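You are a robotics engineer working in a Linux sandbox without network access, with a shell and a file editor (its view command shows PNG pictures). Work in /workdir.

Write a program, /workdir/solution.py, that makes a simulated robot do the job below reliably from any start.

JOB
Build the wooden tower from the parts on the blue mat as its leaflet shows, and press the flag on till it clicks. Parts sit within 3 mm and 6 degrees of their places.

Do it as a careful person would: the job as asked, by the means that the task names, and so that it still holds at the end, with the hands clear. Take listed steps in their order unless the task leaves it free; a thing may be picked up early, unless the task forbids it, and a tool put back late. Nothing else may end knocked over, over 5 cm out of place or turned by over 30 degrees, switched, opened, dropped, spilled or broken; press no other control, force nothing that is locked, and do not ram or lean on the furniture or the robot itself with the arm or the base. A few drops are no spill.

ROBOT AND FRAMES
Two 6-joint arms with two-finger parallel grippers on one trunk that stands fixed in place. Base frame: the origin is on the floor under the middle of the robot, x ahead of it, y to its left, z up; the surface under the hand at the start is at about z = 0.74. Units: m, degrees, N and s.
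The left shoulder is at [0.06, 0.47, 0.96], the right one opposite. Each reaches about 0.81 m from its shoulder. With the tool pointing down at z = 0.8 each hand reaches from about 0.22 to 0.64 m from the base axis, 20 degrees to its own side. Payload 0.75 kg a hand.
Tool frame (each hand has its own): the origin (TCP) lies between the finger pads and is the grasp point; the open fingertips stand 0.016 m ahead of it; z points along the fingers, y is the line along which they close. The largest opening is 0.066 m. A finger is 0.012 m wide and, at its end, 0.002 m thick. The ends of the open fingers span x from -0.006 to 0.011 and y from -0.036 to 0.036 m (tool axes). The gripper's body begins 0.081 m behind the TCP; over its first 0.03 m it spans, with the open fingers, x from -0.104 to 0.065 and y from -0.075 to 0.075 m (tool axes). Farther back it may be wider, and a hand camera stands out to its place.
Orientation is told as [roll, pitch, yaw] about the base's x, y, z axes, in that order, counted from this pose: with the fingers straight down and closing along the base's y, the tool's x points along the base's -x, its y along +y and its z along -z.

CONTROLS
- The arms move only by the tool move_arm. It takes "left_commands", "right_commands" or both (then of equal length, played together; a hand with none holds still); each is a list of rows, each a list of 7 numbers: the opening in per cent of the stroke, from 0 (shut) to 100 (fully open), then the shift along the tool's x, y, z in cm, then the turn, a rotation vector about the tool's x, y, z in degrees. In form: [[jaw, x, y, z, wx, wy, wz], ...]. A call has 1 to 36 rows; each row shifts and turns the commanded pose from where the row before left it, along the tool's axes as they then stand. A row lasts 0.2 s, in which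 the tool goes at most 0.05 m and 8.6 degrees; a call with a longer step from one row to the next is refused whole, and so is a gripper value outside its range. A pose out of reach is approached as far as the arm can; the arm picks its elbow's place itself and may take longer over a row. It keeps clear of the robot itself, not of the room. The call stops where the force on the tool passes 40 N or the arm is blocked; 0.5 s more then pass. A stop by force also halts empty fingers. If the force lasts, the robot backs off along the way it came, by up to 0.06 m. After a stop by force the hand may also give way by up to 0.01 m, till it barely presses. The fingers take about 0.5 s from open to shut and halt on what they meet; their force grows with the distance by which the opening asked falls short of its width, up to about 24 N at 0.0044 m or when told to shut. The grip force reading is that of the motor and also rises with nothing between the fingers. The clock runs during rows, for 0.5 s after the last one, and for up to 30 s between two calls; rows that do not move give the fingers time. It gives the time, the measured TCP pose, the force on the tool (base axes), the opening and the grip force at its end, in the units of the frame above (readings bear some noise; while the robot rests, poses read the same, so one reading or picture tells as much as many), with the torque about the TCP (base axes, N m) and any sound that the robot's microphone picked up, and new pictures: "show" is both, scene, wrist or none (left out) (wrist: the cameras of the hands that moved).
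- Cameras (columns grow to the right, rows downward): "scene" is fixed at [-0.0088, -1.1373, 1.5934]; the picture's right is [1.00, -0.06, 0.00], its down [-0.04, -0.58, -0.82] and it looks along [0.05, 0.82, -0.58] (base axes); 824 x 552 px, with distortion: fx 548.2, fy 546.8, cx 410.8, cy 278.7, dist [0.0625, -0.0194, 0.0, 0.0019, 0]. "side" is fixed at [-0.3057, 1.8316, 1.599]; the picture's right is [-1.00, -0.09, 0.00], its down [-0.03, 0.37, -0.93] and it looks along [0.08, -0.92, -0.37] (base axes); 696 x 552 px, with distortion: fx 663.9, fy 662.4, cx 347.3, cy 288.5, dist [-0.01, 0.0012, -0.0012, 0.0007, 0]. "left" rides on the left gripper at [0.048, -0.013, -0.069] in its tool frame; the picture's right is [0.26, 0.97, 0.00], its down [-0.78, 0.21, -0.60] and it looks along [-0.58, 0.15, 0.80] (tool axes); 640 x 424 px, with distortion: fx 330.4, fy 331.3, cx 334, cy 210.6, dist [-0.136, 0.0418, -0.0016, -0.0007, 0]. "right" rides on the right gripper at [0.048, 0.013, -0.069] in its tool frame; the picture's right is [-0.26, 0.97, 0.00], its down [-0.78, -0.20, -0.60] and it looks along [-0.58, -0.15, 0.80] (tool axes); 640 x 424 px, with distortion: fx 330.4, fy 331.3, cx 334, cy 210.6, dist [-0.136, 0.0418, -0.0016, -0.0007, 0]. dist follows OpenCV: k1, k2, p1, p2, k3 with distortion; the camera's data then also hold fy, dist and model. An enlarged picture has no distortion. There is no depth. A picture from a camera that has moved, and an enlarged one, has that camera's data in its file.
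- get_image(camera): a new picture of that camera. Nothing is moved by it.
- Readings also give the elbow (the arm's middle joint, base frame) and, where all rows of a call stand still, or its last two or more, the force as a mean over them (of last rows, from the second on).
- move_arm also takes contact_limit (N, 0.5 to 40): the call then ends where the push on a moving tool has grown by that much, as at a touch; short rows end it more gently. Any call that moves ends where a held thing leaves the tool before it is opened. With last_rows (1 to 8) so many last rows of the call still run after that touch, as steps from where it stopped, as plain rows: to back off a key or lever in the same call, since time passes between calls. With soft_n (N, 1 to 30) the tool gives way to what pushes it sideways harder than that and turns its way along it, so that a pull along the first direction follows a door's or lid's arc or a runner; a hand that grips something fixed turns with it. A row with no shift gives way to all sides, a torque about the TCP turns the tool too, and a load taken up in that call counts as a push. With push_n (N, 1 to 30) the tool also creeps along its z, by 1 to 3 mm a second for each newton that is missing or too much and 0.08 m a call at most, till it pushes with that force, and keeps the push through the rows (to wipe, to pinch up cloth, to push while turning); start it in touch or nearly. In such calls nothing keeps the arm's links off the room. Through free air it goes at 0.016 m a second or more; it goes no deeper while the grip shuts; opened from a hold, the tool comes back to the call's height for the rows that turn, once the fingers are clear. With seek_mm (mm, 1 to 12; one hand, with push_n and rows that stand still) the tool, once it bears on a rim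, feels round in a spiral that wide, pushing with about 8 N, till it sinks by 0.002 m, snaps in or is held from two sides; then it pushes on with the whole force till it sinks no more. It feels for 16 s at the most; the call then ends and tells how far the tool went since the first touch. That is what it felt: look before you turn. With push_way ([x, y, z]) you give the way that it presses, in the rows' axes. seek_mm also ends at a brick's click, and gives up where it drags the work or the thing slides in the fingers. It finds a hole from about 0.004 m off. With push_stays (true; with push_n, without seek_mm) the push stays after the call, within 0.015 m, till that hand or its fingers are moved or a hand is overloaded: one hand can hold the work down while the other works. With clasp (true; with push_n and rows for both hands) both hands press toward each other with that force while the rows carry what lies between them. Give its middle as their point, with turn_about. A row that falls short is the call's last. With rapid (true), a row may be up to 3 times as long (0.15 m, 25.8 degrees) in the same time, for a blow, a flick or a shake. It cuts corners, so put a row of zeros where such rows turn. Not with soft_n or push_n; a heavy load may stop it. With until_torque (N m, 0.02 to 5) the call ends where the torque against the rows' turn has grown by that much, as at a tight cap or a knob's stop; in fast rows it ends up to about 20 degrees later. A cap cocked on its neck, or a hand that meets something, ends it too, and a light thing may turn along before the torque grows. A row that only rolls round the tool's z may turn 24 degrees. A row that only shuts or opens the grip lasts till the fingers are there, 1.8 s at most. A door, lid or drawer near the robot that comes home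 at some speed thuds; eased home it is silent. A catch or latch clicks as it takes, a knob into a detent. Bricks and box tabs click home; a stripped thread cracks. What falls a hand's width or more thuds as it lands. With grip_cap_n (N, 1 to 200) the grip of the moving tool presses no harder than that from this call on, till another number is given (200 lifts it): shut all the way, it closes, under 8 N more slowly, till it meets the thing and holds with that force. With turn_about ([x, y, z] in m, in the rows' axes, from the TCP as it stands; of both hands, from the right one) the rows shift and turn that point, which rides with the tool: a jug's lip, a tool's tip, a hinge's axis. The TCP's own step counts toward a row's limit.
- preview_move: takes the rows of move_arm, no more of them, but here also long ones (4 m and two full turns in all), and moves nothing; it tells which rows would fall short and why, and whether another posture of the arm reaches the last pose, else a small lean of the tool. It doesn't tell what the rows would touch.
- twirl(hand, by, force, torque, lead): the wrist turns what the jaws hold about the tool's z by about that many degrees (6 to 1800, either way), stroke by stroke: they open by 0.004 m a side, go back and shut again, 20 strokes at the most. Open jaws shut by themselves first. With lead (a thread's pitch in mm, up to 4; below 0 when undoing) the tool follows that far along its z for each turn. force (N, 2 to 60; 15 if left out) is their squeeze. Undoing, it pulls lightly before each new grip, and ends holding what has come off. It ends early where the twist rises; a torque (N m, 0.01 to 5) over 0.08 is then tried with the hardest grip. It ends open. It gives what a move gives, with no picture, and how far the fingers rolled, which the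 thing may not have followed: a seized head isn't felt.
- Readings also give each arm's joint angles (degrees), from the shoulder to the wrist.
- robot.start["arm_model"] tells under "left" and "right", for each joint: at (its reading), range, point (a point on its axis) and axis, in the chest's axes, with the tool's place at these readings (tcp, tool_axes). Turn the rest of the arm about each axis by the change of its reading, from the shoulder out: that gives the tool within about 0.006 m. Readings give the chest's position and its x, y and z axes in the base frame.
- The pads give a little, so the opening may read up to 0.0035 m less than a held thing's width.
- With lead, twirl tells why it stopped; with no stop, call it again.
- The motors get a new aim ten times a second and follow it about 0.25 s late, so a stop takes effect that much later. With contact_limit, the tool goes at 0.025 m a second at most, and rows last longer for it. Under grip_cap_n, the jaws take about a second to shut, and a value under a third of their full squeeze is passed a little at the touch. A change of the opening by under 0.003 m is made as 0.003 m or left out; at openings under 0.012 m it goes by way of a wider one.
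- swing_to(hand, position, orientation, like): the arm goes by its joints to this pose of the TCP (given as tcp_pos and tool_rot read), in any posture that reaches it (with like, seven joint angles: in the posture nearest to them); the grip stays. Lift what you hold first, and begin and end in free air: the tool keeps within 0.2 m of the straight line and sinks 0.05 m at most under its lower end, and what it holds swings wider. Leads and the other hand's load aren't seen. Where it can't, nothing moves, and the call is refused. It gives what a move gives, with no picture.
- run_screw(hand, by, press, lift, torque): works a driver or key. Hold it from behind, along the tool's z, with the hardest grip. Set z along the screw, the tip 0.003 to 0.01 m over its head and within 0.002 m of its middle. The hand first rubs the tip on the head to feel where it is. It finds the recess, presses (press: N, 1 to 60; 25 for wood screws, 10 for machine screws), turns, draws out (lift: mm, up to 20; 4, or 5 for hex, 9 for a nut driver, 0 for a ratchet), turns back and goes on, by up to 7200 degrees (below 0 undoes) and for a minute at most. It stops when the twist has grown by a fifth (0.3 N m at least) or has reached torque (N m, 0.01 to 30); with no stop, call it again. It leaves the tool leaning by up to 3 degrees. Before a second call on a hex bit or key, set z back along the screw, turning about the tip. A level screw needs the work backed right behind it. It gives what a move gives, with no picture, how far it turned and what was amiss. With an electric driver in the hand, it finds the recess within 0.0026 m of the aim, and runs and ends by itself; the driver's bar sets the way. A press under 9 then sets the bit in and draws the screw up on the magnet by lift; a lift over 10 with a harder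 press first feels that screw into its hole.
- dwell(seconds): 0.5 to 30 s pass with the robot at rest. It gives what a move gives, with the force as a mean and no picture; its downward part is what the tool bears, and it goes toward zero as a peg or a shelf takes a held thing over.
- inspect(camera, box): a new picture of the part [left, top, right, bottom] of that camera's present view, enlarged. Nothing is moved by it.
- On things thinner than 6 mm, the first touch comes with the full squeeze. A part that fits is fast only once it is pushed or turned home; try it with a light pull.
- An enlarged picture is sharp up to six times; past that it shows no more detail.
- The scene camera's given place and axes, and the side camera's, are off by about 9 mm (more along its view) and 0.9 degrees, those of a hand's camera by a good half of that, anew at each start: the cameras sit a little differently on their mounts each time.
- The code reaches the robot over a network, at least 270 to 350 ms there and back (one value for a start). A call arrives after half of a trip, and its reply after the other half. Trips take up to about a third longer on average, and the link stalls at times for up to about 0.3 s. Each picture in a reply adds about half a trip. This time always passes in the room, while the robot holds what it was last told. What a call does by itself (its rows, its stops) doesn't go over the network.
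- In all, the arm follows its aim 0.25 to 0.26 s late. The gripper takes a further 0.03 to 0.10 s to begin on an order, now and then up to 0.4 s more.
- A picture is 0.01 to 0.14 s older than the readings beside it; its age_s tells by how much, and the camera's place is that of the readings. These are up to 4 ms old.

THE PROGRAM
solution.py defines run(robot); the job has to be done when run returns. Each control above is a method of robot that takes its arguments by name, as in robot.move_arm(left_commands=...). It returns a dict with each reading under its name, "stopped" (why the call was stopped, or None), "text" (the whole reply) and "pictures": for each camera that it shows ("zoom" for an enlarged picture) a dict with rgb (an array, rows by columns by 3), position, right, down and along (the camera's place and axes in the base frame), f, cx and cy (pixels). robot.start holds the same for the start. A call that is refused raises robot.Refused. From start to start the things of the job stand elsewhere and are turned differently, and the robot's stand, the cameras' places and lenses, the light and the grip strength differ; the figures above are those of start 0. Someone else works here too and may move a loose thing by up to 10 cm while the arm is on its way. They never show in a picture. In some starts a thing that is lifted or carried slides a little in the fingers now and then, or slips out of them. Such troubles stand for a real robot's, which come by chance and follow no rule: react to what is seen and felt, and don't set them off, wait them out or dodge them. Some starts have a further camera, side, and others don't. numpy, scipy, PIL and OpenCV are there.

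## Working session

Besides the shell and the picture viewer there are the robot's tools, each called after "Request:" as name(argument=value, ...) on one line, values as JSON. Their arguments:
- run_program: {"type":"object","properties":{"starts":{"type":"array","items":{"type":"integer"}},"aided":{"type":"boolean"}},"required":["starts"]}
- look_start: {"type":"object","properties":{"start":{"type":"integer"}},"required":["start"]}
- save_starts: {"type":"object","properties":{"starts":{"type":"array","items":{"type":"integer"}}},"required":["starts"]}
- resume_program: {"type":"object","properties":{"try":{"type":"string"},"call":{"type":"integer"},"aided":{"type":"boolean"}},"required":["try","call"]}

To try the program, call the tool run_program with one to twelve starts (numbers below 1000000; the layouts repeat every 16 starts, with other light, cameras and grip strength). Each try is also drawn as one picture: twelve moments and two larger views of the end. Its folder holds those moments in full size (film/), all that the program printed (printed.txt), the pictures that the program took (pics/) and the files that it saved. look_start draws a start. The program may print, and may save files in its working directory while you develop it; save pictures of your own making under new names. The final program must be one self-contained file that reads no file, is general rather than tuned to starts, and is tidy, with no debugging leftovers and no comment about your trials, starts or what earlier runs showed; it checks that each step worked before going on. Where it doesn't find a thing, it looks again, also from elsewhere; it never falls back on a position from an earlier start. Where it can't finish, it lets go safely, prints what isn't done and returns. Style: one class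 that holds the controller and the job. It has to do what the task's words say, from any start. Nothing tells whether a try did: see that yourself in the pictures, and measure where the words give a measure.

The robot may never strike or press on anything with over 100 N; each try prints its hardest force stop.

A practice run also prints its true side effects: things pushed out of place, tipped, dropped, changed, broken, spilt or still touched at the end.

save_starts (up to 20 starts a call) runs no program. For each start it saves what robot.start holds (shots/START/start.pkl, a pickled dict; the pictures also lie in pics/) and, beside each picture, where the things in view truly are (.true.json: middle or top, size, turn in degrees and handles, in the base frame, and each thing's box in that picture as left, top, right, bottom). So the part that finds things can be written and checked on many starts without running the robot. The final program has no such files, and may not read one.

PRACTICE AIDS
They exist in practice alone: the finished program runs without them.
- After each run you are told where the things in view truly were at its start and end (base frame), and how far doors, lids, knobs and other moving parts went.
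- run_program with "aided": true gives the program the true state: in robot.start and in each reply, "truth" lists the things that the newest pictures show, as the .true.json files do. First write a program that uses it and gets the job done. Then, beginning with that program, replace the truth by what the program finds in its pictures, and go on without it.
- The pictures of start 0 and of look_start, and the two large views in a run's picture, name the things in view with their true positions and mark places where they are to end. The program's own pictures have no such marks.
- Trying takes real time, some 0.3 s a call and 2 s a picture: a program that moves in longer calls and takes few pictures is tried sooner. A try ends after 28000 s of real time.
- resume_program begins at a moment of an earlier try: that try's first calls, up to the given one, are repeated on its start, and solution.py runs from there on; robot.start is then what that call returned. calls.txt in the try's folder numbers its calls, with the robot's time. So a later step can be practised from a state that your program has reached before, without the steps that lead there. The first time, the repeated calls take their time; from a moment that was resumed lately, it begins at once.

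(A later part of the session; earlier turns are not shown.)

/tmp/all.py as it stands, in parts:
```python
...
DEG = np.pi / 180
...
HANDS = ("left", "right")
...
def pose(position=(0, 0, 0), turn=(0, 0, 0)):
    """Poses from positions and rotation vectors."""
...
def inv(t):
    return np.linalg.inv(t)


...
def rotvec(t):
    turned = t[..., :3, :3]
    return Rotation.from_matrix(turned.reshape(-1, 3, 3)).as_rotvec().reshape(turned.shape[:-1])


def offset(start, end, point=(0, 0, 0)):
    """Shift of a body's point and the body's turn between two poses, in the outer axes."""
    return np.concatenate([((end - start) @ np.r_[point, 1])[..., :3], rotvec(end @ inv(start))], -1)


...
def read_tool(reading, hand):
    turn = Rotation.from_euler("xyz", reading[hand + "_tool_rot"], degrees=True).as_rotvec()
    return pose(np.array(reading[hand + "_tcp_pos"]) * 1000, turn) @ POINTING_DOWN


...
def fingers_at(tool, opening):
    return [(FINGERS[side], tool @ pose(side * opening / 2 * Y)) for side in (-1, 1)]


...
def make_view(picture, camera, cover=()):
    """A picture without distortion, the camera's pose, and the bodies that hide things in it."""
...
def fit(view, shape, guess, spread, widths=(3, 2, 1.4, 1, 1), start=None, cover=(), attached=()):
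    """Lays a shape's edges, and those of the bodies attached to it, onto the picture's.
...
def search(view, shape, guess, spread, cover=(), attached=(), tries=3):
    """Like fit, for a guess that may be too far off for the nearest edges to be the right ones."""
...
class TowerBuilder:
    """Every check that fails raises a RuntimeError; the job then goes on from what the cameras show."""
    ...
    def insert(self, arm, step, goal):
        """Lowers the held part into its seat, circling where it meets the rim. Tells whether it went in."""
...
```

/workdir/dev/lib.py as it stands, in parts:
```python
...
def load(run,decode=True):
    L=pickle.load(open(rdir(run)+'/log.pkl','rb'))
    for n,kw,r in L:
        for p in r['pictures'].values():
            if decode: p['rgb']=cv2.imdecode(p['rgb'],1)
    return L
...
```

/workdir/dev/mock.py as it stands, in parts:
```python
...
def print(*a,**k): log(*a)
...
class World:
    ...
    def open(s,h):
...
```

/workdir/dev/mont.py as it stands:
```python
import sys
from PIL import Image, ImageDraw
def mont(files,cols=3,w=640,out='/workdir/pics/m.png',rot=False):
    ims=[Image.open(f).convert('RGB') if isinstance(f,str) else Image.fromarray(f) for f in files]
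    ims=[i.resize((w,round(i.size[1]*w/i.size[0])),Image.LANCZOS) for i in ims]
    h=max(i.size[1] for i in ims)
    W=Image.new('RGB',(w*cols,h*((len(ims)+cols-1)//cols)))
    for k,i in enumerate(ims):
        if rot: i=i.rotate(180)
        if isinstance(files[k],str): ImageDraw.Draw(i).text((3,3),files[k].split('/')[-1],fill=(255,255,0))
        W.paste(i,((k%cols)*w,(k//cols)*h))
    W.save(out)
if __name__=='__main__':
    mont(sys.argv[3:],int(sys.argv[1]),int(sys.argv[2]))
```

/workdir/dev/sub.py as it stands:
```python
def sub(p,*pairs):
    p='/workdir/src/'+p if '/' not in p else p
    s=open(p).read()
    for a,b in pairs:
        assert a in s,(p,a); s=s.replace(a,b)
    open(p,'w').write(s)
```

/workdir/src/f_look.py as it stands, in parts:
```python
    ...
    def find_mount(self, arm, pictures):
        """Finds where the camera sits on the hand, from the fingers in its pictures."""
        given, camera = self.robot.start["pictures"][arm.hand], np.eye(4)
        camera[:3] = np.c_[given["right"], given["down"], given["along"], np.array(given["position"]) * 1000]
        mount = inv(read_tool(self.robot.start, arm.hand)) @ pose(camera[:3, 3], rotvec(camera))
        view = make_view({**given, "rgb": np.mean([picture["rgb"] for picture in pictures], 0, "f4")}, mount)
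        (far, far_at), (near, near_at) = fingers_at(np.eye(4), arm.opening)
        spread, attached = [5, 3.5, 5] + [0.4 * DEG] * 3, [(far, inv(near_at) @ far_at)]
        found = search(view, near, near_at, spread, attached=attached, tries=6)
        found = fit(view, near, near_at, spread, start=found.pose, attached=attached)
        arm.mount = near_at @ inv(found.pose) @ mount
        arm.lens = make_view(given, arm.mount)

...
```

```bash
cd /workdir; cat > dev/t_mount0.py <<'E'
exec(open('/workdir/dev/lib.py').read())
out=[]
for d in sorted(glob.glob('/workdir/runs/02[2568]_start*')):
    if not os.path.exists(d+'/log.pkl'): continue
    L=load(d,False)
    st=L[0][2]
    for h in HANDS:
        pics=[st['pictures'][h]]+[r['pictures'][h] for n,kw,r in L[1:60] if n=='get_image' and kw['camera']==h][:2]
        start={k:v for k,v in st.items() if k not in('pictures','truth')}
        out.append((os.path.basename(d),h,start,pics))
pickle.dump(out,open('/tmp/mounts.pkl','wb')); print(len(out))
E
python3 dev/t_mount0.py
cat > dev/t_mount1.py <<'E'
exec(open('/workdir/dev/lib.py').read())
D=pickle.load(open('/tmp/mounts.pkl','rb'))
def setup(start,h,pics):
    pics=[{**p,'rgb':cv2.imdecode(p['rgb'],1)} for p in pics]
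    given,camera=pics[0],np.eye(4)
    camera[:3] = np.c_[given["right"], given["down"], given["along"], np.array(given["position"]) * 1000]
    mount = inv(read_tool(start, h)) @ pose(camera[:3, 3], rotvec(camera))
    view = make_view({**given, "rgb": np.mean([picture["rgb"] for picture in pics], 0, "f4")}, mount)
    (far, far_at), (near, near_at) = fingers_at(np.eye(4), start[h+'_width']*1000)
    return mount,view,near,near_at,[(far, inv(near_at) @ far_at)]
if __name__=='__main__':
  for name,h,start,pics in D:
    mount,view,near,near_at,att=setup(start,h,pics)
    spread=[5, 3.5, 5] + [0.4 * DEG] * 3
    res=[]
    t=time.time()
    for d in (0,-9,9):
        g=pose(d*mount[:3,2])@near_at
        f=search(view,near,g,spread,attached=att,tries=6)
        f=fit(view,near,near_at,spread,start=f.pose,attached=att)
        m=near_at@inv(f.pose)@mount
        o=offset(mount,m)
        res.append('%s %s %.2f'%((mount[:3,:3].T@o[:3]).round(1),(mount[:3,:3].T@o[3:]/DEG).round(1) if d==0 else '',f.score))
    print(name[-2:],h[0],' | '.join(res),'%.1f'%(time.time()-t),flush=True)
E
python3 dev/t_mount1.py
```

```text
92
32 l [-0.1  3.4 -4.3] [-0.5  0.  -0.1] 0.84 | [-0.1  3.4 -4.3]  0.84 | [-0.1  3.4 -4.3]  0.84 0.7
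32 r [ 2.3 -0.6 -3.6] [ 0.  -0.2 -0.3] 0.84 | [ 2.3 -0.6 -3.6]  0.84 | [ 2.3 -0.6 -3.6]  0.84 0.6
33 l [-1.   1.1 -0.9] [-0.   0.5 -0.2] 0.83 | [-1.   1.1 -0.9]  0.83 | [-1.   1.1 -0.9]  0.83 0.7
33 r [-0.1 -0.9  1. ] [ 0.1  0.  -0.1] 0.84 | [-0.1 -0.9  1. ]  0.84 | [-0.1 -0.9  1. ]  0.84 0.6
34 l [-2.8 -2.2  0. ] [-0.6  0.  -0.1] 0.84 | [-2.8 -2.2  0. ]  0.84 | [-2.8 -2.2  0. ]  0.84 0.7
34 r [ -0.5   7.6 -11.9] [ 0.2 -0.1 -0.2] 0.84 | [3.5 2.7 0.8]  0.68 | [ -0.5   7.6 -11.9]  0.84 0.6
35 l [ 1.3  0.5 -3.1] [ 0.   0.2 -0.3] 0.83 | [ 1.3  0.5 -3.1]  0.83 | [ 1.3  0.5 -3.1]  0.83 0.7
35 r [-0.3  0.4 -1.4] [-0.1 -0.   0.2] 0.85 | [-0.3  0.4 -1.4]  0.85 | [-0.3  0.4 -1.4]  0.85 0.6
36 l [ -1.6   4.  -16.1] [-0.1  0.3 -0.6] 0.84 | [ 1.3  2.1 -9.3]  0.71 | [ -1.6   4.  -16.1]  0.84 0.7
36 r [ 2.7  7.5 -0.5] [ 0.   0.  -0.1] 0.84 | [ 2.7  7.5 -0.5]  0.84 | [ 2.7  7.5 -0.5]  0.84 0.6
37 l [-2.4 -3.4  7.8] [ 0.  -0.3  0.3] 0.84 | [-2.4 -3.4  7.8]  0.84 | [-2.4 -3.4  7.8]  0.84 0.7
37 r [ 3.5 -3.5 -6. ] [-0.3  0.1  0.2] 0.81 | [ 3.5 -3.5 -6. ]  0.81 | [ 3.5 -3.5 -6. ]  0.81 0.6
38 l [ 0.3  0.4 -8.3] [ 0.1 -0.2 -0.4] 0.84 | [ 0.3  0.4 -8.3]  0.84 | [ 0.3  0.4 -8.3]  0.84 0.7
38 r [7.3 1.2 3. ] [-0.1  0.1 -0.5] 0.83 | [7.3 1.2 3. ]  0.83 | [7.3 1.2 3. ]  0.83 0.6
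39 l [-0.   2.2 -2.1] [-0.6 -0.   0.9] 0.83 | [-0.   2.2 -2.1]  0.83 | [-0.   2.2 -2.1]  0.83 0.7
39 r [ 0.6 -2.2 -2.4] [-0.1  0.2  0. ] 0.84 | [ 0.6 -2.2 -2.4]  0.84 | [ 0.6 -2.2 -2.4]  0.84 0.6
40 l [ 1.  -1.8 -5.6] [-0.4  0.1  0.3] 0.84 | [ 1.  -1.8 -5.6]  0.84 | [ 1.  -1.8 -5.6]  0.84 0.7
40 r [ 3.   3.7 10.1] [ 0.2 -0.  -0.2] 0.81 | [ 3.   3.7 10.1]  0.81 | [2.1 6.3 4.4]  0.63 0.6
41 l [-3.2 -0.7  4. ] [-0.3  0.  -0.1] 0.82 | [-3.2 -0.7  4. ]  0.82 | [-3.2 -0.7  4. ]  0.82 0.7
41 r [ 0.3 -2.9 12.3] [0.1 0.2 0. ] 0.76 | [ 0.3 -2.9 12.3]  0.76 | [-1.2 -0.8  7.1]  0.61 0.6
43 l [-2.9  2.8  4.1] [ 0.3 -0.   0.3] 0.80 | [-2.9  2.8  4.1]  0.80 | [-2.9  2.8  4.1]  0.80 0.8
43 r [-2.4  3.4 -0.5] [0.1 0.1 0.2] 0.84 | [-2.4  3.4 -0.5]  0.84 | [-2.4  3.4 -0.5]  0.84 0.6
47 l [-1.6 -2.2  9.9] [ 0.1  0.3 -0.7] 0.82 | [-1.6 -2.2  9.9]  0.82 | [-1.6 -2.2  9.9]  0.82 0.7
47 r [-4.7  3.1  2.2] [-0.1 -0.1  0.1] 0.83 | [-4.7  3.1  2.2]  0.83 | [-4.7  3.1  2.2]  0.83 0.6
49 l [ 1.3  2.6 -7.7] [-0.8 -0.2 -0.2] 0.85 | [ 1.3  2.6 -7.7]  0.85 | [ 1.3  2.6 -7.7]  0.85 0.7
49 r [ 1.9  4.3 -8.7] [0.2 0.1 0.2] 0.83 | [ 1.9  4.3 -8.7]  0.83 | [ 1.9  4.3 -8.7]  0.83 0.6
50 l [ -2.    1.1 -12.2] [ 0.2  0.5 -0.2] 0.81 | [ -2.    1.1 -12.2]  0.81 | [ -2.    1.1 -12.2]  0.81 0.7
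50 r [ 0.3 -0.3  1.1] [-0.2  0.1 -0.2] 0.83 | [ 0.3 -0.3  1.1]  0.83 | [ 0.3 -0.3  1.1]  0.83 0.6
52 l [ 2.7  1.3 15.8] [-0.2  0.3 -0.3] 0.83 | [ 2.7  1.3 15.8]  0.83 | [-1.7  4.7  0.6]  0.55 0.7
52 r [0.9 2.9 3.8] [-0.2 -0.2 -0.4] 0.85 | [0.9 2.9 3.8]  0.85 | [0.9 2.9 3.8]  0.85 0.6
54 l [ 2.   2.1 -7.3] [ 0.1 -0.1 -0.6] 0.84 | [ 2.   2.1 -7.3]  0.84 | [ 2.   2.1 -7.3]  0.84 0.7
54 r [-0.9  6.3 -4.3] [ 0.1  0.1 -0.1] 0.83 | [-0.9  6.3 -4.3]  0.83 | [-0.9  6.3 -4.3]  0.83 0.6
56 l [-3.8  0.6 -6.3] [-0.2 -0.  -0.5] 0.84 | [-3.8  0.6 -6.3]  0.84 | [-3.8  0.6 -6.3]  0.84 0.7
56 r [-2.4  1.8  3.4] [-0.3 -0.1 -0.7] 0.84 | [-2.4  1.8  3.4]  0.84 | [-2.4  1.8  3.4]  0.84 0.6
57 l [  0.7   2.  -10.6] [-0.1  0.1 -0. ] 0.85 | [  0.7   2.  -10.6]  0.85 | [  0.7   2.  -10.6]  0.85 0.7
57 r [  1.3   7.4 -11.5] [-0.1 -0.1  0. ] 0.84 | [5.4 2.2 1.9]  0.69 | [  1.3   7.4 -11.5]  0.84 0.6
58 l [-4.5 -3.8  5.9] [-0.1  0.2  0.3] 0.84 | [-4.5 -3.8  5.9]  0.84 | [-4.5 -3.8  5.9]  0.84 0.7
58 r [ 2.6  1.8 10.3] [ 0.1 -0.2 -0.2] 0.83 | [ 2.6  1.8 10.3]  0.83 | [ 2.6  1.8 10.3]  0.83 0.6
59 l [ 2.4 -0.3 -8.4] [-0.  -0.1  0.1] 0.81 | [ 2.4 -0.3 -8.4]  0.81 | [ 2.4 -0.3 -8.4]  0.81 0.7
59 r [-2.6  3.9 -2.5] [0.  0.1 0.3] 0.81 | [-2.6  3.9 -2.5]  0.81 | [-2.6  3.9 -2.5]  0.81 0.6
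60 l [ -4.    0.2 -11.3] [ 0.  -0.2 -0.3] 0.84 | [ -4.    0.2 -11.3]  0.84 | [ -4.    0.2 -11.3]  0.84 0.7
60 r [-0.6  0.9 -2.5] [-0.1  0.1  0.2] 0.83 | [-0.6  0.9 -2.5]  0.83 | [-0.6  0.9 -2.5]  0.83 0.6
61 l [-0.  -0.1 -3.6] [-0.2  0.2 -0.3] 0.84 | [-0.  -0.1 -3.6]  0.84 | [-0.  -0.1 -3.6]  0.84 0.7
61 r [-0.4  0.2 -3.6] [0.1 0.  0.5] 0.84 | [-0.4  0.2 -3.6]  0.84 | [-0.4  0.2 -3.6]  0.84 0.6
62 l [ 6.   1.2 14. ] [ 0.2  0.8 -0.3] 0.83 | [ 6.   1.2 14. ]  0.83 | [ 1.8  5.9 -8.3]  0.51 0.7
62 r [-0.2 -0.1  1.2] [-0.1  0.   0.1] 0.81 | [-0.2 -0.1  1.2]  0.81 | [-0.2 -0.1  1.2]  0.81 0.6
63 l [ 1.1 -0.1  0.2] [0.  0.4 0.3] 0.82 | [ 1.1 -0.1  0.2]  0.82 | [ 1.1 -0.1  0.2]  0.82 0.7
63 r [4.  1.2 2.2] [-0.3  0.2 -0.1] 0.78 | [4.  1.2 2.2]  0.78 | [4.  1.2 2.2]  0.78 0.6
64 l [ 2.7 -3.1 -1.6] [0.2 0.2 0.6] 0.84 | [ 2.7 -3.1 -1.6]  0.84 | [ 2.7 -3.1 -1.6]  0.84 0.7
64 r [ 2.3 -2.1  4.4] [0.  0.1 0.1] 0.83 | [ 2.3 -2.1  4.4]  0.83 | [ 2.3 -2.1  4.4]  0.83 0.6
65 l [ 2.7 -2.5  4.9] [ 0.2  0.3 -0.4] 0.84 | [ 2.7 -2.5  4.9]  0.84 | [ 2.7 -2.5  4.9]  0.84 0.7
65 r [-3.4  0.4 -5.2] [-0.3 -0.   0.5] 0.84 | [-3.4  0.4 -5.2]  0.84 | [-3.4  0.4 -5.2]  0.84 0.6
66 l [ 0.8  5.6 11.4] [-0.   0.1 -0.2] 0.83 | [ 0.8  5.6 11.4]  0.83 | [-4.8 10.7 -4.1]  0.56 0.7
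66 r [ 2.1  8.9 -9.7] [-0.6  0.3 -0.3] 0.82 | [6.1 3.8 3.7]  0.68 | [ 2.1  8.9 -9.7]  0.82 0.6
67 l [-2.7  0.1 -1.7] [0.1 0.1 0.4] 0.84 | [-2.7  0.1 -1.7]  0.84 | [-2.7  0.1 -1.7]  0.84 0.7
67 r [ -1.6   7.8 -10.1] [-0.  -0.1 -0.1] 0.82 | [2.6 2.7 2.6]  0.68 | [ -1.6   7.8 -10.1]  0.82 0.6
68 l [-1.4  3.  -1.2] [-0.2  0.2  0.1] 0.83 | [-1.4  3.  -1.2]  0.83 | [-1.4  3.  -1.2]  0.83 0.7
68 r [ 1.8 -1.1  1.5] [ 0.  -0.1  0.2] 0.84 | [ 1.8 -1.1  1.5]  0.84 | [ 1.8 -1.1  1.5]  0.84 0.6
69 l [-0.1 -0.3  4.3] [0.1 0.  0.1] 0.84 | [-0.1 -0.3  4.3]  0.84 | [-0.1 -0.3  4.3]  0.84 0.7
69 r [ 4.  -9.1 -7.9] [ 0.1  0.3 -0.2] 0.84 | [ 1.  -9.6  2.6]  0.56 | [ 4.  -9.1 -7.9]  0.84 0.6
70 l [-0.4  3.3 12.6] [ 0.   0.2 -0.2] 0.83 | [-0.4  3.3 12.6]  0.83 | [3.9 8.6 1.3]  0.58 0.7
70 r [-1.7  7.9  1.5] [-0.4  0.2 -0.5] 0.84 | [-1.7  7.9  1.5]  0.84 | [-1.7  7.9  1.5]  0.84 0.6
71 l [ 3.4 -0.7 -4.6] [ 0.2  0.2 -0.1] 0.83 | [ 3.4 -0.7 -4.6]  0.83 | [ 3.4 -0.7 -4.6]  0.83 0.7
71 r [1.  7.4 3.3] [-0.2 -0.1 -0.2] 0.83 | [1.  7.4 3.3]  0.83 | [1.  7.4 3.3]  0.83 0.6
72 l [3.8 3.7 4.1] [ 0.3  0.  -0.2] 0.81 | [3.8 3.7 4.1]  0.81 | [3.8 3.7 4.1]  0.81 0.7
72 r [4.7 4.8 0.2] [ 0.4  0.  -0.2] 0.82 | [4.7 4.8 0.2]  0.82 | [4.7 4.8 0.2]  0.82 0.6
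73 l [0.6 5.7 6.1] [ 0.1  0.5 -0.4] 0.81 | [0.6 5.7 6.1]  0.81 | [0.6 5.7 6.1]  0.81 0.7
73 r [-0.7  1.5 -7. ] [-0.   0.   0.1] 0.82 | [-0.7  1.5 -7. ]  0.82 | [-0.7  1.5 -7. ]  0.82 0.6
74 l [ 2.8 -5.2 -4.3] [-0.4 -0.1 -0.1] 0.83 | [ 2.8 -5.2 -4.3]  0.83 | [ 2.8 -5.2 -4.3]  0.83 0.7
74 r [ 4.7  6.4 10.4] [ 0.1 -0.1 -0.4] 0.84 | [ 4.7  6.4 10.4]  0.84 | [3.6 9.1 4.6]  0.64 0.6
75 l [ 2.9 -3.1 -5.2] [ 0.  -0.1 -0.5] 0.84 | [ 2.9 -3.1 -5.2]  0.84 | [ 2.9 -3.1 -5.2]  0.84 0.7
75 r [ -4.1   2.2 -19. ] [-0.3 -0.3  0.2] 0.84 | [ 0.2 -2.1 -6.6]  0.65 | [ -4.1   2.2 -19. ]  0.84 0.6
88 l [ 3.4  3.  -3.3] [-0.2  0.3 -0.1] 0.81 | [ 3.4  3.  -3.3]  0.81 | [ 3.4  3.  -3.3]  0.81 0.7
88 r [  7.6   6.5 -10.3] [ 0.4 -0.1 -0.2] 0.82 | [  7.6   6.5 -10.3]  0.82 | [  7.6   6.5 -10.3]  0.82 0.6
89 l [-0.3  0.7  1.5] [ 0.4  0.5 -0.6] 0.83 | [-0.3  0.7  1.5]  0.83 | [-0.3  0.7  1.5]  0.83 0.7
89 r [ 3.5 -2.8 -3. ] [0.2 0.1 0.1] 0.83 | [ 3.5 -2.8 -3. ]  0.83 | [ 3.5 -2.8 -3. ]  0.83 0.6
90 l [ 3.4 -2.4  6. ] [-0.1 -0.2 -0.6] 0.83 | [ 3.4 -2.4  6. ]  0.83 | [ 3.4 -2.4  6. ]  0.83 0.7
90 r [-4.4 -0.9 -3.4] [-0.2  0.  -0.1] 0.82 | [-4.4 -0.9 -3.4]  0.82 | [-4.4 -0.9 -3.4]  0.82 0.6
91 l [-0.2 -3.5 -1.2] [ 0.3  0.  -0.8] 0.84 | [-0.2 -3.5 -1.2]  0.84 | [-0.2 -3.5 -1.2]  0.84 0.7
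91 r [-1.1 -0.8  1.1] [-0.4 -0.   0.1] 0.84 | [-1.1 -0.8  1.1]  0.84 | [-1.1 -0.8  1.1]  0.84 0.6
92 l [ -0.5  -1.2 -10.3] [-0.3  0.3 -0.1] 0.84 | [ -0.5  -1.2 -10.3]  0.84 | [ -0.5  -1.2 -10.3]  0.84 0.7
92 r [-1.   5.3 -4.7] [ 0.2 -0.2  0. ] 0.84 | [-1.   5.3 -4.7]  0.84 | [-1.   5.3 -4.7]  0.84 0.6
93 l [-0.5 -2.  -3.1] [ 0.  -0.1 -0.7] 0.83 | [-0.5 -2.  -3.1]  0.83 | [-0.5 -2.  -3.1]  0.83 0.7
93 r [ 2.7 -6.  -7. ] [-0.1 -0.5  1.2] 0.61 | [ 3.5 -6.6 -1.6]  0.49 | [ -1.5  -1.8 -20. ]  0.77 0.6
94 l [ 0.2 -1.7 -3.3] [-0.2 -0.4 -0.2] 0.82 | [ 0.2 -1.7 -3.3]  0.82 | [ 0.2 -1.7 -3.3]  0.82 0.7
94 r [4.3 1.6 1.6] [ 0.3 -0.  -0.1] 0.81 | [4.3 1.6 1.6]  0.81 | [4.3 1.6 1.6]  0.81 0.6
95 l [ 0.8  1.7 -9.4] [ 0.2  0.2 -0.2] 0.85 | [ 0.8  1.7 -9.4]  0.85 | [ 0.8  1.7 -9.4]  0.85 0.7
95 r [ 1.7 -6.6  6. ] [-0.   0.1 -0.7] 0.84 | [ 1.7 -6.6  6. ]  0.84 | [ 1.7 -6.6  6. ]  0.84 0.6
96 l [-3.9 -4.7  4.3] [-0.3 -0.2  0.2] 0.83 | [-3.9 -4.7  4.3]  0.83 | [-3.9 -4.7  4.3]  0.83 0.7
96 r [0.7 2.2 0.7] [ 0.1  0.4 -0. ] 0.84 | [0.7 2.2 0.7]  0.84 | [0.7 2.2 0.7]  0.84 0.6
97 l [ 7.6 -3.1 13.8] [-0.1  0.1  0.2] 0.84 | [ 7.6 -3.1 13.8]  0.84 | [ 4.3 -0.1  3.2]  0.61 0.7
97 r [-2.9 -2.3 -1.8] [ 0.2  0.3 -0.5] 0.83 | [-2.9 -2.3 -1.8]  0.83 | [-2.9 -2.3 -1.8]  0.83 0.6
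```

```bash
cd /workdir; cat > /tmp/e.py <<'E'
import sys; sys.path.insert(0,'/workdir/dev')
from sub import sub
sub('src/f_look.py',
('''        found = search(view, near, near_at, spread, attached=attached, tries=6)
        found = fit(view, near, near_at, spread, start=found.pose, attached=attached)
''','''        guesses = pose(np.outer([0, -12, 12, -24, 24], mount[:3, 2])) @ near_at
        found = max((search(view, near, at, spread, attached=attached, tries=6) for at in guesses),
                    key=lambda f: f.score)
        found = fit(view, near, near_at, spread, start=found.pose, attached=attached)
'''))
E
cat dev/sub.py; python3 /tmp/e.py; grep -n "guesses = pose" src/f_look.py
cat > dev/t_mount2.py <<'E'
exec(open('/workdir/dev/t_mount1.py').read().split("if __name__")[0])
class R: pass
bad=0
for name,h,start,pics in D:
    mount,view,near,near_at,att=setup(start,h,pics)
    spread=[5, 3.5, 5] + [0.4 * DEG] * 3
    f=search(view,near,near_at,spread,attached=att,tries=6); f=fit(view,near,near_at,spread,start=f.pose,attached=att)
    old=near_at@inv(f.pose)@mount
    b=TowerBuilder.__new__(TowerBuilder); b.robot=R(); P=[{**p,'rgb':cv2.imdecode(p['rgb'],1)} for p in pics]
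    b.robot.start={**start,'pictures':{h:P[0]}}; arm=Record(hand=h,opening=start[h+'_width']*1000)
    b.find_mount(arm,P[:1]); one=arm.mount
    b.find_mount(arm,P)
    o=offset(old,arm.mount)*U; o1=offset(one,arm.mount)*U
    if abs(o).max()>0.05 or abs(o1).max()>0.6: print(name,h,'old->new',o,'one pic',o1)
print('done')
E
python3 dev/t_mount2.py
```

```text
def sub(p,*pairs):
    p='/workdir/src/'+p if '/' not in p else p
    s=open(p).read()
    for a,b in pairs:
        assert a in s,(p,a); s=s.replace(a,b)
    open(p,'w').write(s)
52:        guesses = pose(np.outer([0, -12, 12, -24, 24], mount[:3, 2])) @ near_at
025_start50 right old->new [ 0.  0.  0. -0. -0. -0.] one pic [-0.21  0.01  0.71 -0.11 -0.01  0.08]
028_start93 right old->new [  5.35  -2.88 -12.85   0.52   0.15  -1.43] one pic [ 0.08 -0.1   0.14 -0.05 -0.05 -0.01]
done
```

```bash
cd /workdir; cat runs/027_start77/printed.txt | head -30; wc -l runs/027_start77/calls.txt; grep -n "missed" src/*.py; cat src/h_plan.py | sed -n '/def pick/,/def set_down/p'
```

```text
Setback: the fingers have missed the dome
Setback: the fingers have missed the dome
Setback: the fingers have missed the dome
The tower is built and the flag has clicked home.
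784 runs/027_start77/calls.txt
src/i_job.py:27:            raise RuntimeError(f"the fingers have missed the {part.name}")
```

```bash
cd /workdir; cat src/i_job.py | sed -n 1,272p
```

```text
    # ------------------------------------------------------------ handling a part

    def pick(self, plan):
        """Closes the fingers on a part."""
        arm, part, grasp, planned = plan.arm, plan.part, plan.grasp, plan.part.pose
        arm.jaw, stand_off = plan.opening, grasp @ pose(-STAND_OFF * Z)
        part.failures += 1
        self.anchor(arm)
        self.travel(arm, part.pose @ stand_off)
        for _ in range(3):
            before = part.pose = settled(part.pose)
            tilt = 0.012 if before[2, 2] > 0.999 else 0.04
            self.check(arm, part, [3, 3, 2, tilt, tilt, 0.05])
            if (abs(offset(planned, part.pose)) > [12, 12, 12, 0.2, 0.2, 0.2]).any():
                raise RuntimeError(f"the {part.name} has moved")
            if (abs(offset(before, part.pose, apply(grasp, PAD[None])[0])) < [3, 3, 3, 0.06, 0.06, 0.06]).all():
                break
            self.stroke(arm, part.pose @ stand_off)
        self.stroke(arm, part.pose @ grasp @ pose(-12 * Z))
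        self.settle(arm, part.pose @ grasp, PAD, [1.3, 1.3, 1.3])
        arm.in_hand = inv(self.tool(arm)) @ part.pose @ grasp @ inv(plan.square_on)
        self.grip(arm, 0)
        if not plan.width - 4 < arm.opening < plan.opening - 5:
            self.grip(arm, plan.opening)
            self.stroke(arm, part.pose @ stand_off)
            raise RuntimeError(f"the fingers have missed the {part.name}")
        arm.held, arm.taken_from, part.pose = part, part.pose, part.pose if part is self.base else None
        part.failures -= 1

    def let_go(self, arm, spare=11):
        arm.held = None
        self.grip(arm, arm.opening + spare)
        self.stroke(arm, self.tool(arm) @ pose(-STAND_OFF * Z))

    def release(self, arm):
        """Lets go, and looks at how the part has come to rest."""
        part = arm.held
        part.pose = self.tool(arm) @ arm.in_hand
        self.let_go(arm)
        self.check(arm, part, [2, 2, 2, 0.03, 0.03, 0.03])

    def set_down(self, arm, goal):
        """Puts the held part on the table."""
        self.travel(arm, pose(25 * Z) @ goal @ inv(arm.in_hand))
        self.check_held(arm)
        self.stroke(arm, pose(10 * Z) @ goal @ inv(arm.in_hand))
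        self.stroke(arm, pose(-2 * Z) @ goal @ inv(arm.in_hand), 4)
        if (self.tool(arm) @ arm.in_hand - goal)[2, 3] > 6:
            raise RuntimeError(f"the {arm.held.name} does not come down on the table")
        self.release(arm)

    def slide_base(self):
        """Pinches the base's rim and slides it to the site. Where no pinch gets it there, it stays."""
        plan = self.plan([self.base], [self.site], GRASPS["base"])
        if plan is None:
            self.site = self.base.pose
            return
        self.pick(plan)
        height = (self.tool(plan.arm) @ plan.arm.in_hand)[2, 3] - TABLE + 1
        self.stroke(plan.arm, pose(height * Z) @ self.site @ inv(plan.arm.in_hand), 6)
        self.release(plan.arm)

    def find_hole(self, arm):
        """Shows the dome's underside to the other hand's camera, to learn how its square hole is turned."""
        def best(mover, tools, merit):
            slack = joint_room(self.joints(mover, tools))
            costs = np.where(slack > 2 * DEG, -10 * (merit + slack.clip(None, 15 * DEG)), np.inf)
            return tools[varied(costs, arm.held.failures).argmin()]

        other = next(other for other in self.arms.values() if other is not arm)
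        side, shape, twists = np.sign(SHOULDER[other.hand][1]), arm.held.shape, np.arange(0, 360, 15)
        spot = np.array([self.base.pose[0, 3] + 110, 0, TABLE + 370])
        swing, roll, twist = grid(np.arange(-30, 31, 15), np.arange(60, 101, 10), twists).T * DEG
        tools = pose(spot) @ spin(Z, swing) @ spin(X, side * roll) @ spin(Z, twist) @ inv(arm.in_hand)
        self.travel(arm, best(arm, tools, 0.3 * roll.clip(None, 90 * DEG) - 0.1 * abs(swing)))
        dome, ahead = self.tool(arm) @ arm.in_hand, apply(other.mount, 200 * SIGHT_LINE[None])[0]
        swing, pitch, twist = grid(np.arange(-45, 46, 15), np.arange(40, 101, 10), twists).T * DEG
        turns = spin(Z, swing) @ spin(X, -side * pitch) @ spin(Z, twist) @ POINTING_DOWN
        tools, other.jaw = pose(dome[:3, 3]) @ turns @ pose(-ahead), FULL_OPENING
        from_below = unit(dome[:3, 3] - (tools @ other.mount)[:, :3, 3]) @ dome[:3, 2]
        self.travel(other, best(other, tools, from_below), alone=False)
        view = self.zoom(other, apply(dome, shape.corners), 22)
        fingers = [(digit, inv(dome) @ at) for digit, at in fingers_at(self.tool(arm), arm.opening)]
        hole = search(view, shape, dome, [6, 6, 6, 0.02, 0.02, 0.02], attached=fingers)
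        for _ in range(2):
            cover = [(digit, pose(hole.pose[:3, 3] - dome[:3, 3]) @ dome @ at) for digit, at in fingers]
            fits = [fit(view, shape, at, [4, 4, 4, 0.1, 0.1, 0.1], (4, 3, 2, 1.4, 1, 1), cover=cover)
                    for at in hole.pose @ spin(Z, np.arange(-45, 45, 15) * DEG)]
            hole = max(fits, key=lambda f: f.score)
        self.park(other)
        if hole.score < 0.5:
            raise RuntimeError("the dome's hole does not show")
        arm.in_hand = arm.in_hand @ spin(Z, heading(inv(dome) @ hole.pose))

    def way_in(self, step, seat, height):
        """The shift from a seat to this height over its rim. An arch comes in from outside, past the leaning legs."""
        outward = self.base.pose[:3, :3] @ unit(seat[:3, 3] * [1, 1, 0]) * (step.name == "arch")
        return pose((step.depth + height) * Z + 0.9 * (height - 4) * outward)

    def vantage(self, arm, hover, support):
        """A pose near the hover from which the camera sees past the held part onto its support."""
        ways = spin(Z, np.arange(0, 360, 45) * DEG)[:, :3, 0]
        shifts = np.r_[[0 * Z], 25 * ways, 50 * ways, 90 * ways]
        tools, heights, merits = pose(shifts) @ hover, height_map(self.bodies(), TABLE, 7), []
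        for tool, shift in zip(tools, shifts):
            way = pose(np.outer((0.35, 0.7, 1), shift)) @ hover
            clear = (joint_room(self.joints(arm, tool)) > 2 * DEG
                     and intrusion(heights, apply(way, self.carried(arm))).max() < 0)
            cover = fingers_at(tool, arm.opening) + [(arm.held.shape, tool @ arm.in_hand)]
            seen = len(edge_points(moved(arm.lens, tool), support, cover).points) if clear or not shift.any() else 0
            merits.append(np.log(seen + 0.1) - np.linalg.norm(shift) / 80)
        return tools[np.argmax(merits)]

    def sight(self, arm, step, seat):
        """Looks at the held part and its support in one picture. Returns the pose that the part is to have."""
        seats = [(part.shape, part.seat) for part in self.built()]
        below = [(part.shape, part.seat) for part in [self.base] + self.built() if part.name == step.below]
        support = [(shape, self.base.pose @ at) for shape, at in below]
        hover = self.way_in(step, seat, 20) @ self.base.pose @ seat @ inv(arm.in_hand)
        self.travel(arm, self.vantage(arm, hover, support))
        held = (arm.held.shape, self.tool(arm) @ arm.in_hand)
        view = self.zoom(arm, np.concatenate([apply(at, shape.corners) for shape, at in support + [held]]), 10)
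        if not self.check_held(arm, view):
            raise RuntimeError(f"the {arm.held.name} is not as it was in the fingers")
        cover = [(arm.held.shape, self.tool(arm) @ arm.in_hand)] + [(part.shape, part.pose) for part in self.loose()]
        tower = search(view, self.base.shape, self.base.pose, [3, 3, 2, 0.004, 0.004, 0.015], cover, seats)
        (shape, first), guess = below[0], tower.pose @ below[0][1]
        cover += [(s, tower.pose @ at) for s, at in [(self.base.shape, self.base.seat)] + seats if s is not shape]
        others = [(s, inv(first) @ at) for s, at in below[1:]]
        found = search(view, shape, guess, [1.2, 1.2, 0.5, 0.005, 0.005, 0.02], cover, others)
        if min(tower.score, found.score) < 0.5:
            self.lose(self.base, None)
            raise RuntimeError("the tower is not where it was")
        self.base.pose = level(tower.pose)
        goal = self.base.pose @ seat
        goal[:3, 3] = (found.pose @ inv(first) @ seat)[:3, 3]
        return goal

    def insert(self, arm, step, goal):
        """Lowers the held part into its seat, circling where it meets the rim. Tells whether it went in."""
        def tool(place):
            return goal @ pose(place) @ inv(arm.in_hand)

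        def place():
            return (inv(goal) @ self.tool(arm) @ arm.in_hand)[:3, 3]

        def goes_in(slack):
            if place()[2] < depth - 1.8:
                self.stroke(arm, tool(-3 * Z), 3)
            return place()[2] < min(slack, depth / 2) or self.clicked

        depth, turns, middle = step.depth, np.arange(16) * np.pi / 4, np.zeros(3)
        for height, pace in ((20, 15), (11, 10)):
            self.stroke(arm, self.way_in(step, arm.seat, height) @ tool(0 * Z), pace)
        for radius, push, slack in ((1.2, 2.5, 1.5), (1.7, 1.5, 1.9), (2.2, 2.5, 2.3), (2.8, 1, 2.7), (1.7, 3.5, 3.1)):
            if self.settle(arm, tool((depth + 4) * Z), arm.in_hand[:3, 3], [0.7, 0.7, 2.5]) > 4:
                break
            self.stroke(arm, tool(middle + (depth - 3.5) * Z), 3.8)
            if goes_in(slack):
                return True
            levels = place()[2] - np.linspace(0.5, push, len(turns))
            helix = np.r_[np.c_[radius * np.cos(turns), radius * np.sin(turns), levels], [(levels[-1] - 1) * Z]]
            self.follow(arm, self.reachable(arm, tool(middle + helix)))
            if goes_in(slack):
                return True
            middle = np.clip(middle - 0.6 * place() * [1, 1, 0], -2, 2)
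        return False

    def true_up(self, arm, step, goal):
        """Draws a part that has gone in toward the base's axis, so that the play of the joints does not add up."""
        at = goal.copy()
        at[:2, 3] -= self.base.pose[:2, :2] @ self.lean[step.below].clip(-1.5, 1.5)
        at[2, 3] = (self.tool(arm) @ arm.in_hand)[2, 3]
        self.settle(arm, at @ inv(arm.in_hand), arm.in_hand[:3, 3], [0.5, 0.5, 1.5])

    def leave_seated(self, arm):
        """Lets go of a part in its seat. The tower is checked if that seems amiss, or if a step is complete."""
        part, at = arm.held, self.tool(arm) @ arm.in_hand
        part.seat = arm.seat
        self.let_go(arm)
        found = self.close_look(arm, part, at, [2, 2, 2, 0.03, 0.03, 0.03])
        complete = all(other.seat is not None for other in self.parts if other.name == part.name)
        self.audit_due = complete or found.score < 0.55 or not sits(offset(self.base.pose @ part.seat, found.pose), 5)

    def seat(self, arm, step, seats):
        """Puts the held part into the handiest of the seats."""
        part = arm.held
        for _ in range(3):
            choice = self.handiest(arm, self.base.pose @ seats)
            if choice is None:
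                raise RuntimeError(f"the {part.name} cannot be seated as it is held")
            arm.seat = seats[choice]
            goal = self.sight(arm, step, arm.seat)
            if self.handiest(arm, goal[None]) is None:
                continue
            home = self.insert(arm, step, goal) and self.check_held(arm)
            if self.clicked or home and sits(offset(goal, self.tool(arm) @ arm.in_hand), step.depth):
                if len(step.seats) == 1 and part.name != "flag":
                    self.true_up(arm, step, goal)
                return self.leave_seated(arm)
            lowest = pose((goal - self.tool(arm) @ arm.in_hand)[2, 3] * Z) @ self.tool(arm)
            for height in (4, 20):
                self.stroke(arm, self.way_in(step, arm.seat, height) @ lowest, 5)
        raise RuntimeError(f"the {part.name} does not go in")

    def put_aside(self, arm):
        """Frees the hand after a setback."""
        part = arm.held
        if self.clicked:
            return self.leave_seated(arm)
        if part is self.base:
            return self.release(arm)
        part.failures += 1
        self.grip(arm, 0)
        for at in (np.eye(4), arm.taken_from, POINTING_DOWN @ arm.in_hand):
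            stops = self.stops(part, [grounded(part.shape, at)])
            choice = self.handiest(arm, stops)
            if choice is not None:
                return self.set_down(arm, stops[choice])
        raise LookupError(f"there is no room for the {part.name}")

    def press(self, arm):
        """Presses the fingertips straight down, harder and harder, till something clicks or gives way."""
        start, sideways = self.tool(arm), np.zeros(3)
        for force in range(4, 64, 4):
            miss = offset(self.tool(arm), start, PAD)
            if self.clicked or miss[2] > 8 or self.reading[arm.hand + "_wrist_force"][2] > HARDEST_PRESS:
                break
            slope, sideways = jacobian(arm.hand, arm.q), sideways + 0.6 * miss[:3] * [1, 1, 0]
            push = sideways - force * Z
            strain = slope.T @ np.r_[push, np.cross(start[:3, :3] @ PAD, push)] / STIFFNESS
            q = self.joints(arm, pose(-miss[2] * Z) @ start)
            self.send(arm, [self.aims(arm, q, np.tanh(strain / (0.2 * DEG))) + strain] * 3)
        self.follow(arm, [arm.q])

    def pinch_and_press(self, arm, at, pinch, askew):
        """Pinches the flag's pole square to its cloth, with the fingertips on its foot, turns it true and presses."""
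        first = at @ spin(Z, askew) @ pinch
        try:
            self.stroke(arm, first @ pose(-12 * Z))
            if self.settle(arm, first, PAD, [1, 1, 1.3]) > 4:
                raise RuntimeError("the fingers do not get to the flag")
            self.grip(arm, 0)
            if askew:
                self.settle(arm, at @ pinch, PAD, [1, 1, 1.3])
            self.press(arm)
        finally:
            self.let_go(arm, 30 - arm.opening)

    def press_flag(self):
        """Presses the flag home, and looks whether it still points the right way."""
        flag, self.audit_due = self.parts[-1], True
        at = self.base.pose @ flag.seat
        costs = varied(self.effort(self.room(flag, 2), at @ PRESSES.tools, PRESSES.openings), self.setbacks)
        if np.isinf(costs.min()):
            raise LookupError("the flag cannot be reached")
        hand, k = np.unravel_index(costs.argmin(), costs.shape)
        arm, pinch = self.arms[HANDS[hand]], PRESSES.tools[k]
        arm.jaw = 30
        self.anchor(arm)
        self.travel(arm, at @ pinch @ pose(-STAND_OFF * Z))
        for _ in range(2):
            found = self.close_look(arm, flag, at, [3, 3, 2, 0.015, 0.015, 0.05])
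            if found.score < 0.55:
                raise RuntimeError("the flag is not where it was")
            at[:3, 3], askew = found.pose[:3, 3], heading(inv(at) @ found.pose)
            if self.clicked and abs(askew) < 3.5 * DEG:
                return
            self.pinch_and_press(arm, at, pinch, askew if abs(askew) > 2 * DEG else 0)
            if not self.clicked:
                raise RuntimeError("the flag does not click")
```

```bash
cd /workdir; sed -n '560,700p' runs/027_start77/calls.txt | cut -c1-150
```

```text
560 1247.3 s move_arm
561 1251.6 s move_arm
562 1252.0 s inspect
563 1258.4 s move_arm
564 1263.5 s move_arm
565 1263.9 s inspect
566 1267.1 s swing_to
567 1271.7 s move_arm
568 1272.0 s inspect
569 1274.3 s move_arm
570 1276.1 s move_arm
571 1277.6 s move_arm
572 1282.0 s move_arm
573 1282.4 s inspect
574 1285.4 s move_arm
575 1286.8 s move_arm
576 1288.5 s move_arm
577 1290.1 s move_arm
578 1291.8 s move_arm
579 1292.1 s inspect
580 1294.7 s move_arm
581 1296.7 s move_arm
582 1297.1 s inspect
583 1303.8 s move_arm
584 1308.2 s move_arm
585 1308.5 s inspect
586 1315.0 s move_arm
587 1320.2 s move_arm
588 1320.5 s inspect
589 1327.9 s move_arm
590 1332.1 s move_arm
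591 1332.5 s inspect
592 1337.6 s move_arm
593 1342.6 s move_arm
594 1343.0 s inspect
595 1345.1 s swing_to
596 1351.4 s move_arm
597 1351.7 s inspect
598 1354.0 s move_arm
599 1355.6 s move_arm
600 1357.1 s move_arm
601 1362.7 s move_arm
602 1368.0 s move_arm
603 1368.3 s inspect
604 1370.8 s move_arm
605 1372.3 s move_arm
606 1374.1 s move_arm
607 1376.0 s move_arm
608 1380.6 s move_arm
609 1382.5 s move_arm
610 1382.9 s inspect
611 1385.5 s move_arm
612 1387.5 s move_arm
613 1387.9 s inspect
614 1394.3 s move_arm
615 1398.6 s move_arm
616 1399.0 s inspect
617 1405.2 s move_arm
618 1410.2 s move_arm
619 1410.5 s inspect
620 1417.5 s move_arm
621 1421.6 s move_arm
622 1422.0 s inspect
623 1427.0 s move_arm
624 1431.8 s move_arm
625 1432.1 s inspect
626 1434.1 s swing_to
627 1437.8 s move_arm
628 1438.2 s inspect
629 1439.9 s move_arm
630 1440.3 s inspect
631 1442.4 s move_arm
632 1444.3 s move_arm
633 1445.7 s move_arm
634 1450.5 s move_arm
635 1455.0 s move_arm
636 1455.3 s inspect
637 1458.5 s move_arm
638 1459.9 s move_arm
639 1461.6 s move_arm
640 1463.0 s move_arm
641 1464.9 s move_arm
642 1466.7 s move_arm
643 1467.0 s inspect
644 1469.2 s move_arm
645 1471.3 s move_arm
646 1471.7 s inspect
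647 1478.9 s move_arm
648 1483.1 s move_arm
649 1483.4 s inspect
650 1489.9 s move_arm
651 1495.0 s move_arm
652 1495.3 s inspect
653 1502.4 s move_arm
654 1506.5 s move_arm
655 1506.9 s inspect
656 1512.0 s move_arm
657 1517.0 s move_arm
658 1517.3 s inspect
659 1519.3 s swing_to
660 1524.4 s move_arm
661 1524.8 s inspect
662 1526.9 s move_arm
663 1528.8 s move_arm
664 1530.2 s move_arm
665 1535.8 s move_arm
666 1541.1 s move_arm
667 1541.5 s inspect
668 1543.7 s move_arm
669 1545.2 s move_arm
670 1546.8 s move_arm
671 1548.4 s move_arm
672 1550.2 s move_arm
673 1550.6 s inspect
674 1553.1 s move_arm
675 1555.1 s move_arm
676 1555.5 s inspect
677 1561.3 s move_arm
678 1565.5 s move_arm
679 1565.8 s inspect
680 1572.0 s move_arm
681 1577.2 s move_arm
682 1577.5 s inspect
683 1584.6 s move_arm
684 1588.7 s move_arm
685 1589.1 s inspect
686 1594.4 s move_arm
687 1599.3 s move_arm
688 1599.7 s inspect
689 1602.4 s swing_to
690 1606.9 s move_arm
691 1607.3 s inspect
692 1609.4 s move_arm
693 1611.1 s move_arm
694 1612.5 s move_arm
695 1619.7 s move_arm
696 1626.6 s move_arm
697 1627.0 s inspect
698 1634.3 s move_arm
699 1639.9 s move_arm
700 1645.1 s move_arm
```

```bash
cd /workdir; sed -n '20,200p' runs/027_start77/calls.txt | awk '{printf "%s:%s ", $1, substr($4,1,4)}'; echo; sed -n '700,784p' runs/027_start77/calls.txt | awk '{printf "%s:%s ", $1, substr($4,1,4)}'; echo; ls runs/027_start77/pics/*.png | wc -l; ls runs/027_start77/pics/*.png | xargs -n1 basename | tr '\n' ' ' | sed 's/.png//g'; cat dev/mont.py
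```

```text
20:get_ 21:move 22:get_ 23:move 24:insp 25:move 26:insp 27:move 28:insp 29:move 30:insp 31:move 32:insp 33:move 34:move 35:insp 36:insp 37:insp 38:insp 39:insp 40:insp 41:insp 42:insp 43:insp 44:insp 45:insp 46:insp 47:insp 48:move 49:insp 50:insp 51:insp 52:move 53:insp 54:insp 55:insp 56:insp 57:insp 58:move 59:insp 60:insp 61:insp 62:move 63:move 64:insp 65:insp 66:insp 67:insp 68:insp 69:insp 70:move 71:insp 72:insp 73:insp 74:move 75:insp 76:insp 77:insp 78:move 79:insp 80:insp 81:swin 82:move 83:move 84:insp 85:move 86:insp 87:move 88:move 89:move 90:move 91:move 92:insp 93:move 94:move 95:move 96:move 97:insp 98:swin 99:move 100:insp 101:move 102:insp 103:move 104:move 105:move 106:move 107:move 108:insp 109:move 110:move 111:move 112:move 113:insp 114:swin 115:move 116:insp 117:move 118:insp 119:move 120:move 121:move 122:move 123:move 124:insp 125:move 126:move 127:move 128:move 129:insp 130:swin 131:move 132:move 133:insp 134:move 135:insp 136:move 137:move 138:move 139:move 140:insp 141:move 142:move 143:move 144:move 145:insp 146:swin 147:move 148:insp 149:move 150:insp 151:move 152:move 153:move 154:move 155:insp 156:move 157:move 158:move 159:move 160:insp 161:swin 162:move 163:move 164:insp 165:move 166:insp 167:move 168:move 169:move 170:move 171:move 172:swin 173:move 174:insp 175:move 176:insp 177:move 178:move 179:move 180:move 181:move 182:swin 183:move 184:move 185:insp 186:move 187:insp 188:move 189:move 190:move 191:move 192:move 193:swin 194:move 195:move 196:move 197:insp 198:move 199:move 200:move 
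700:move 701:insp 702:move 703:move 704:move 705:move 706:move 707:insp 708:move 709:move 710:insp 711:move 712:move 713:insp 714:move 715:move 716:insp 717:move 718:move 719:insp 720:move 721:move 722:insp 723:swin 724:move 725:insp 726:move 727:insp 728:move 729:move 730:move 731:move 732:move 733:insp 734:move 735:move 736:move 737:move 738:move 739:insp 740:move 741:move 742:insp 743:move 744:move 745:insp 746:move 747:move 748:insp 749:move 750:move 751:insp 752:move 753:move 754:insp 755:swin 756:move 757:insp 758:move 759:move 760:move 761:move 762:move 763:move 764:move 765:move 766:move 767:move 768:move 769:move 770:move 771:move 772:move 773:move 774:insp 775:move 776:move 777:insp 778:move 779:move 780:insp 781:move 782:move 783:insp 784:move 
229
000_left 000_right 000_scene 000_side 006_left 009_left 012_zoom 014_zoom 017_zoom 019_zoom 022_zoom 026_right 029_right 032_zoom 034_zoom 037_zoom 039_zoom 042_zoom 046_zoom 047_zoom 049_zoom 050_zoom 051_zoom 052_zoom 053_zoom 054_zoom 055_zoom 057_zoom 058_zoom 059_zoom 060_zoom 063_zoom 064_zoom 066_zoom 068_zoom 069_zoom 071_zoom 072_zoom 073_zoom 075_zoom 076_zoom 078_zoom 082_zoom 083_zoom 084_zoom 085_zoom 087_zoom 088_zoom 090_zoom 091_zoom 092_zoom 095_zoom 096_zoom 097_zoom 100_zoom 101_zoom 106_zoom 108_zoom 116_zoom 121_zoom 125_zoom 127_zoom 135_zoom 140_zoom 144_zoom 146_zoom 153_zoom 158_zoom 163_zoom 165_zoom 171_zoom 176_zoom 179_zoom 182_zoom 187_zoom 193_zoom 198_zoom 200_zoom 208_zoom 211_zoom 221_zoom 223_zoom 234_zoom 241_zoom 246_zoom 249_zoom 258_zoom 263_zoom 265_zoom 270_zoom 278_zoom 281_zoom 284_zoom 286_zoom 291_zoom 301_zoom 304_zoom 307_zoom 309_zoom 312_zoom 318_zoom 324_zoom 327_zoom 331_zoom 333_zoom 338_zoom 344_zoom 347_zoom 349_zoom 353_zoom 357_zoom 359_zoom 361_zoom 369_zoom 378_zoom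 381_zoom 385_zoom 387_zoom 390_zoom 396_zoom 405_zoom 408_zoom 410_zoom 414_zoom 418_zoom 420_zoom 425_zoom 434_zoom 437_zoom 440_zoom 443_zoom 446_zoom 452_zoom 458_zoom 461_zoom 464_zoom 467_zoom 470_zoom 477_zoom 486_zoom 489_zoom 492_zoom 496_zoom 500_zoom 502_zoom 504_zoom 511_zoom 518_zoom 522_zoom 526_zoom 528_zoom 530_zoom 537_zoom 543_zoom 547_zoom 551_zoom 557_zoom 563_zoom 566_zoom 570_zoom 573_zoom 575_zoom 582_zoom 589_zoom 592_zoom 594_zoom 597_zoom 601_zoom 606_zoom 612_zoom 615_zoom 618_zoom 621_zoom 624_zoom 630_zoom 636_zoom 639_zoom 642_zoom 645_zoom 648_zoom 651_zoom 655_zoom 661_zoom 668_zoom 671_zoom 674_zoom 677_zoom 681_zoom 684_zoom 687_zoom 689_zoom 695_zoom 702_zoom 705_zoom 708_zoom 712_zoom 715_zoom 718_zoom 721_zoom 727_zoom 733_zoom 736_zoom 739_zoom 743_zoom 746_zoom 749_zoom 752_zoom 758_zoom 762_zoom 768_zoom 771_zoom 775_zoom 778_zoom 781_zoom 784_zoom 787_zoom 789_zoom 795_zoom 801_zoom 804_zoom 808_zoom 811_zoom 814_zoom 817_zoom 820_zoom 837_zoom 840_zoom 844_zoom 847_zoom import sys
from PIL import Image, ImageDraw
def mont(files,cols=3,w=640,out='/workdir/pics/m.png',rot=False):
    ims=[Image.open(f).convert('RGB') if isinstance(f,str) else Image.fromarray(f) for f in files]
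    ims=[i.resize((w,round(i.size[1]*w/i.size[0])),Image.LANCZOS) for i in ims]
    h=max(i.size[1] for i in ims)
    W=Image.new('RGB',(w*cols,h*((len(ims)+cols-1)//cols)))
    for k,i in enumerate(ims):
        if rot: i=i.rotate(180)
        if isinstance(files[k],str): ImageDraw.Draw(i).text((3,3),files[k].split('/')[-1],fill=(255,255,0))
        W.paste(i,((k%cols)*w,(k//cols)*h))
    W.save(out)
if __name__=='__main__':
    mont(sys.argv[3:],int(sys.argv[1]),int(sys.argv[2]))
```

```bash
cd /workdir/runs/027_start77/pics; python3 /workdir/dev/mont.py 4 380 $(for n in 106 108 116 121 125 127 135 140 144 146 153 158 163 165 171 176 179 182 187 193 198 200 208 211 221 223 234 241; do echo ${n}_zoom.png; done)
```

```text
(no output)
```

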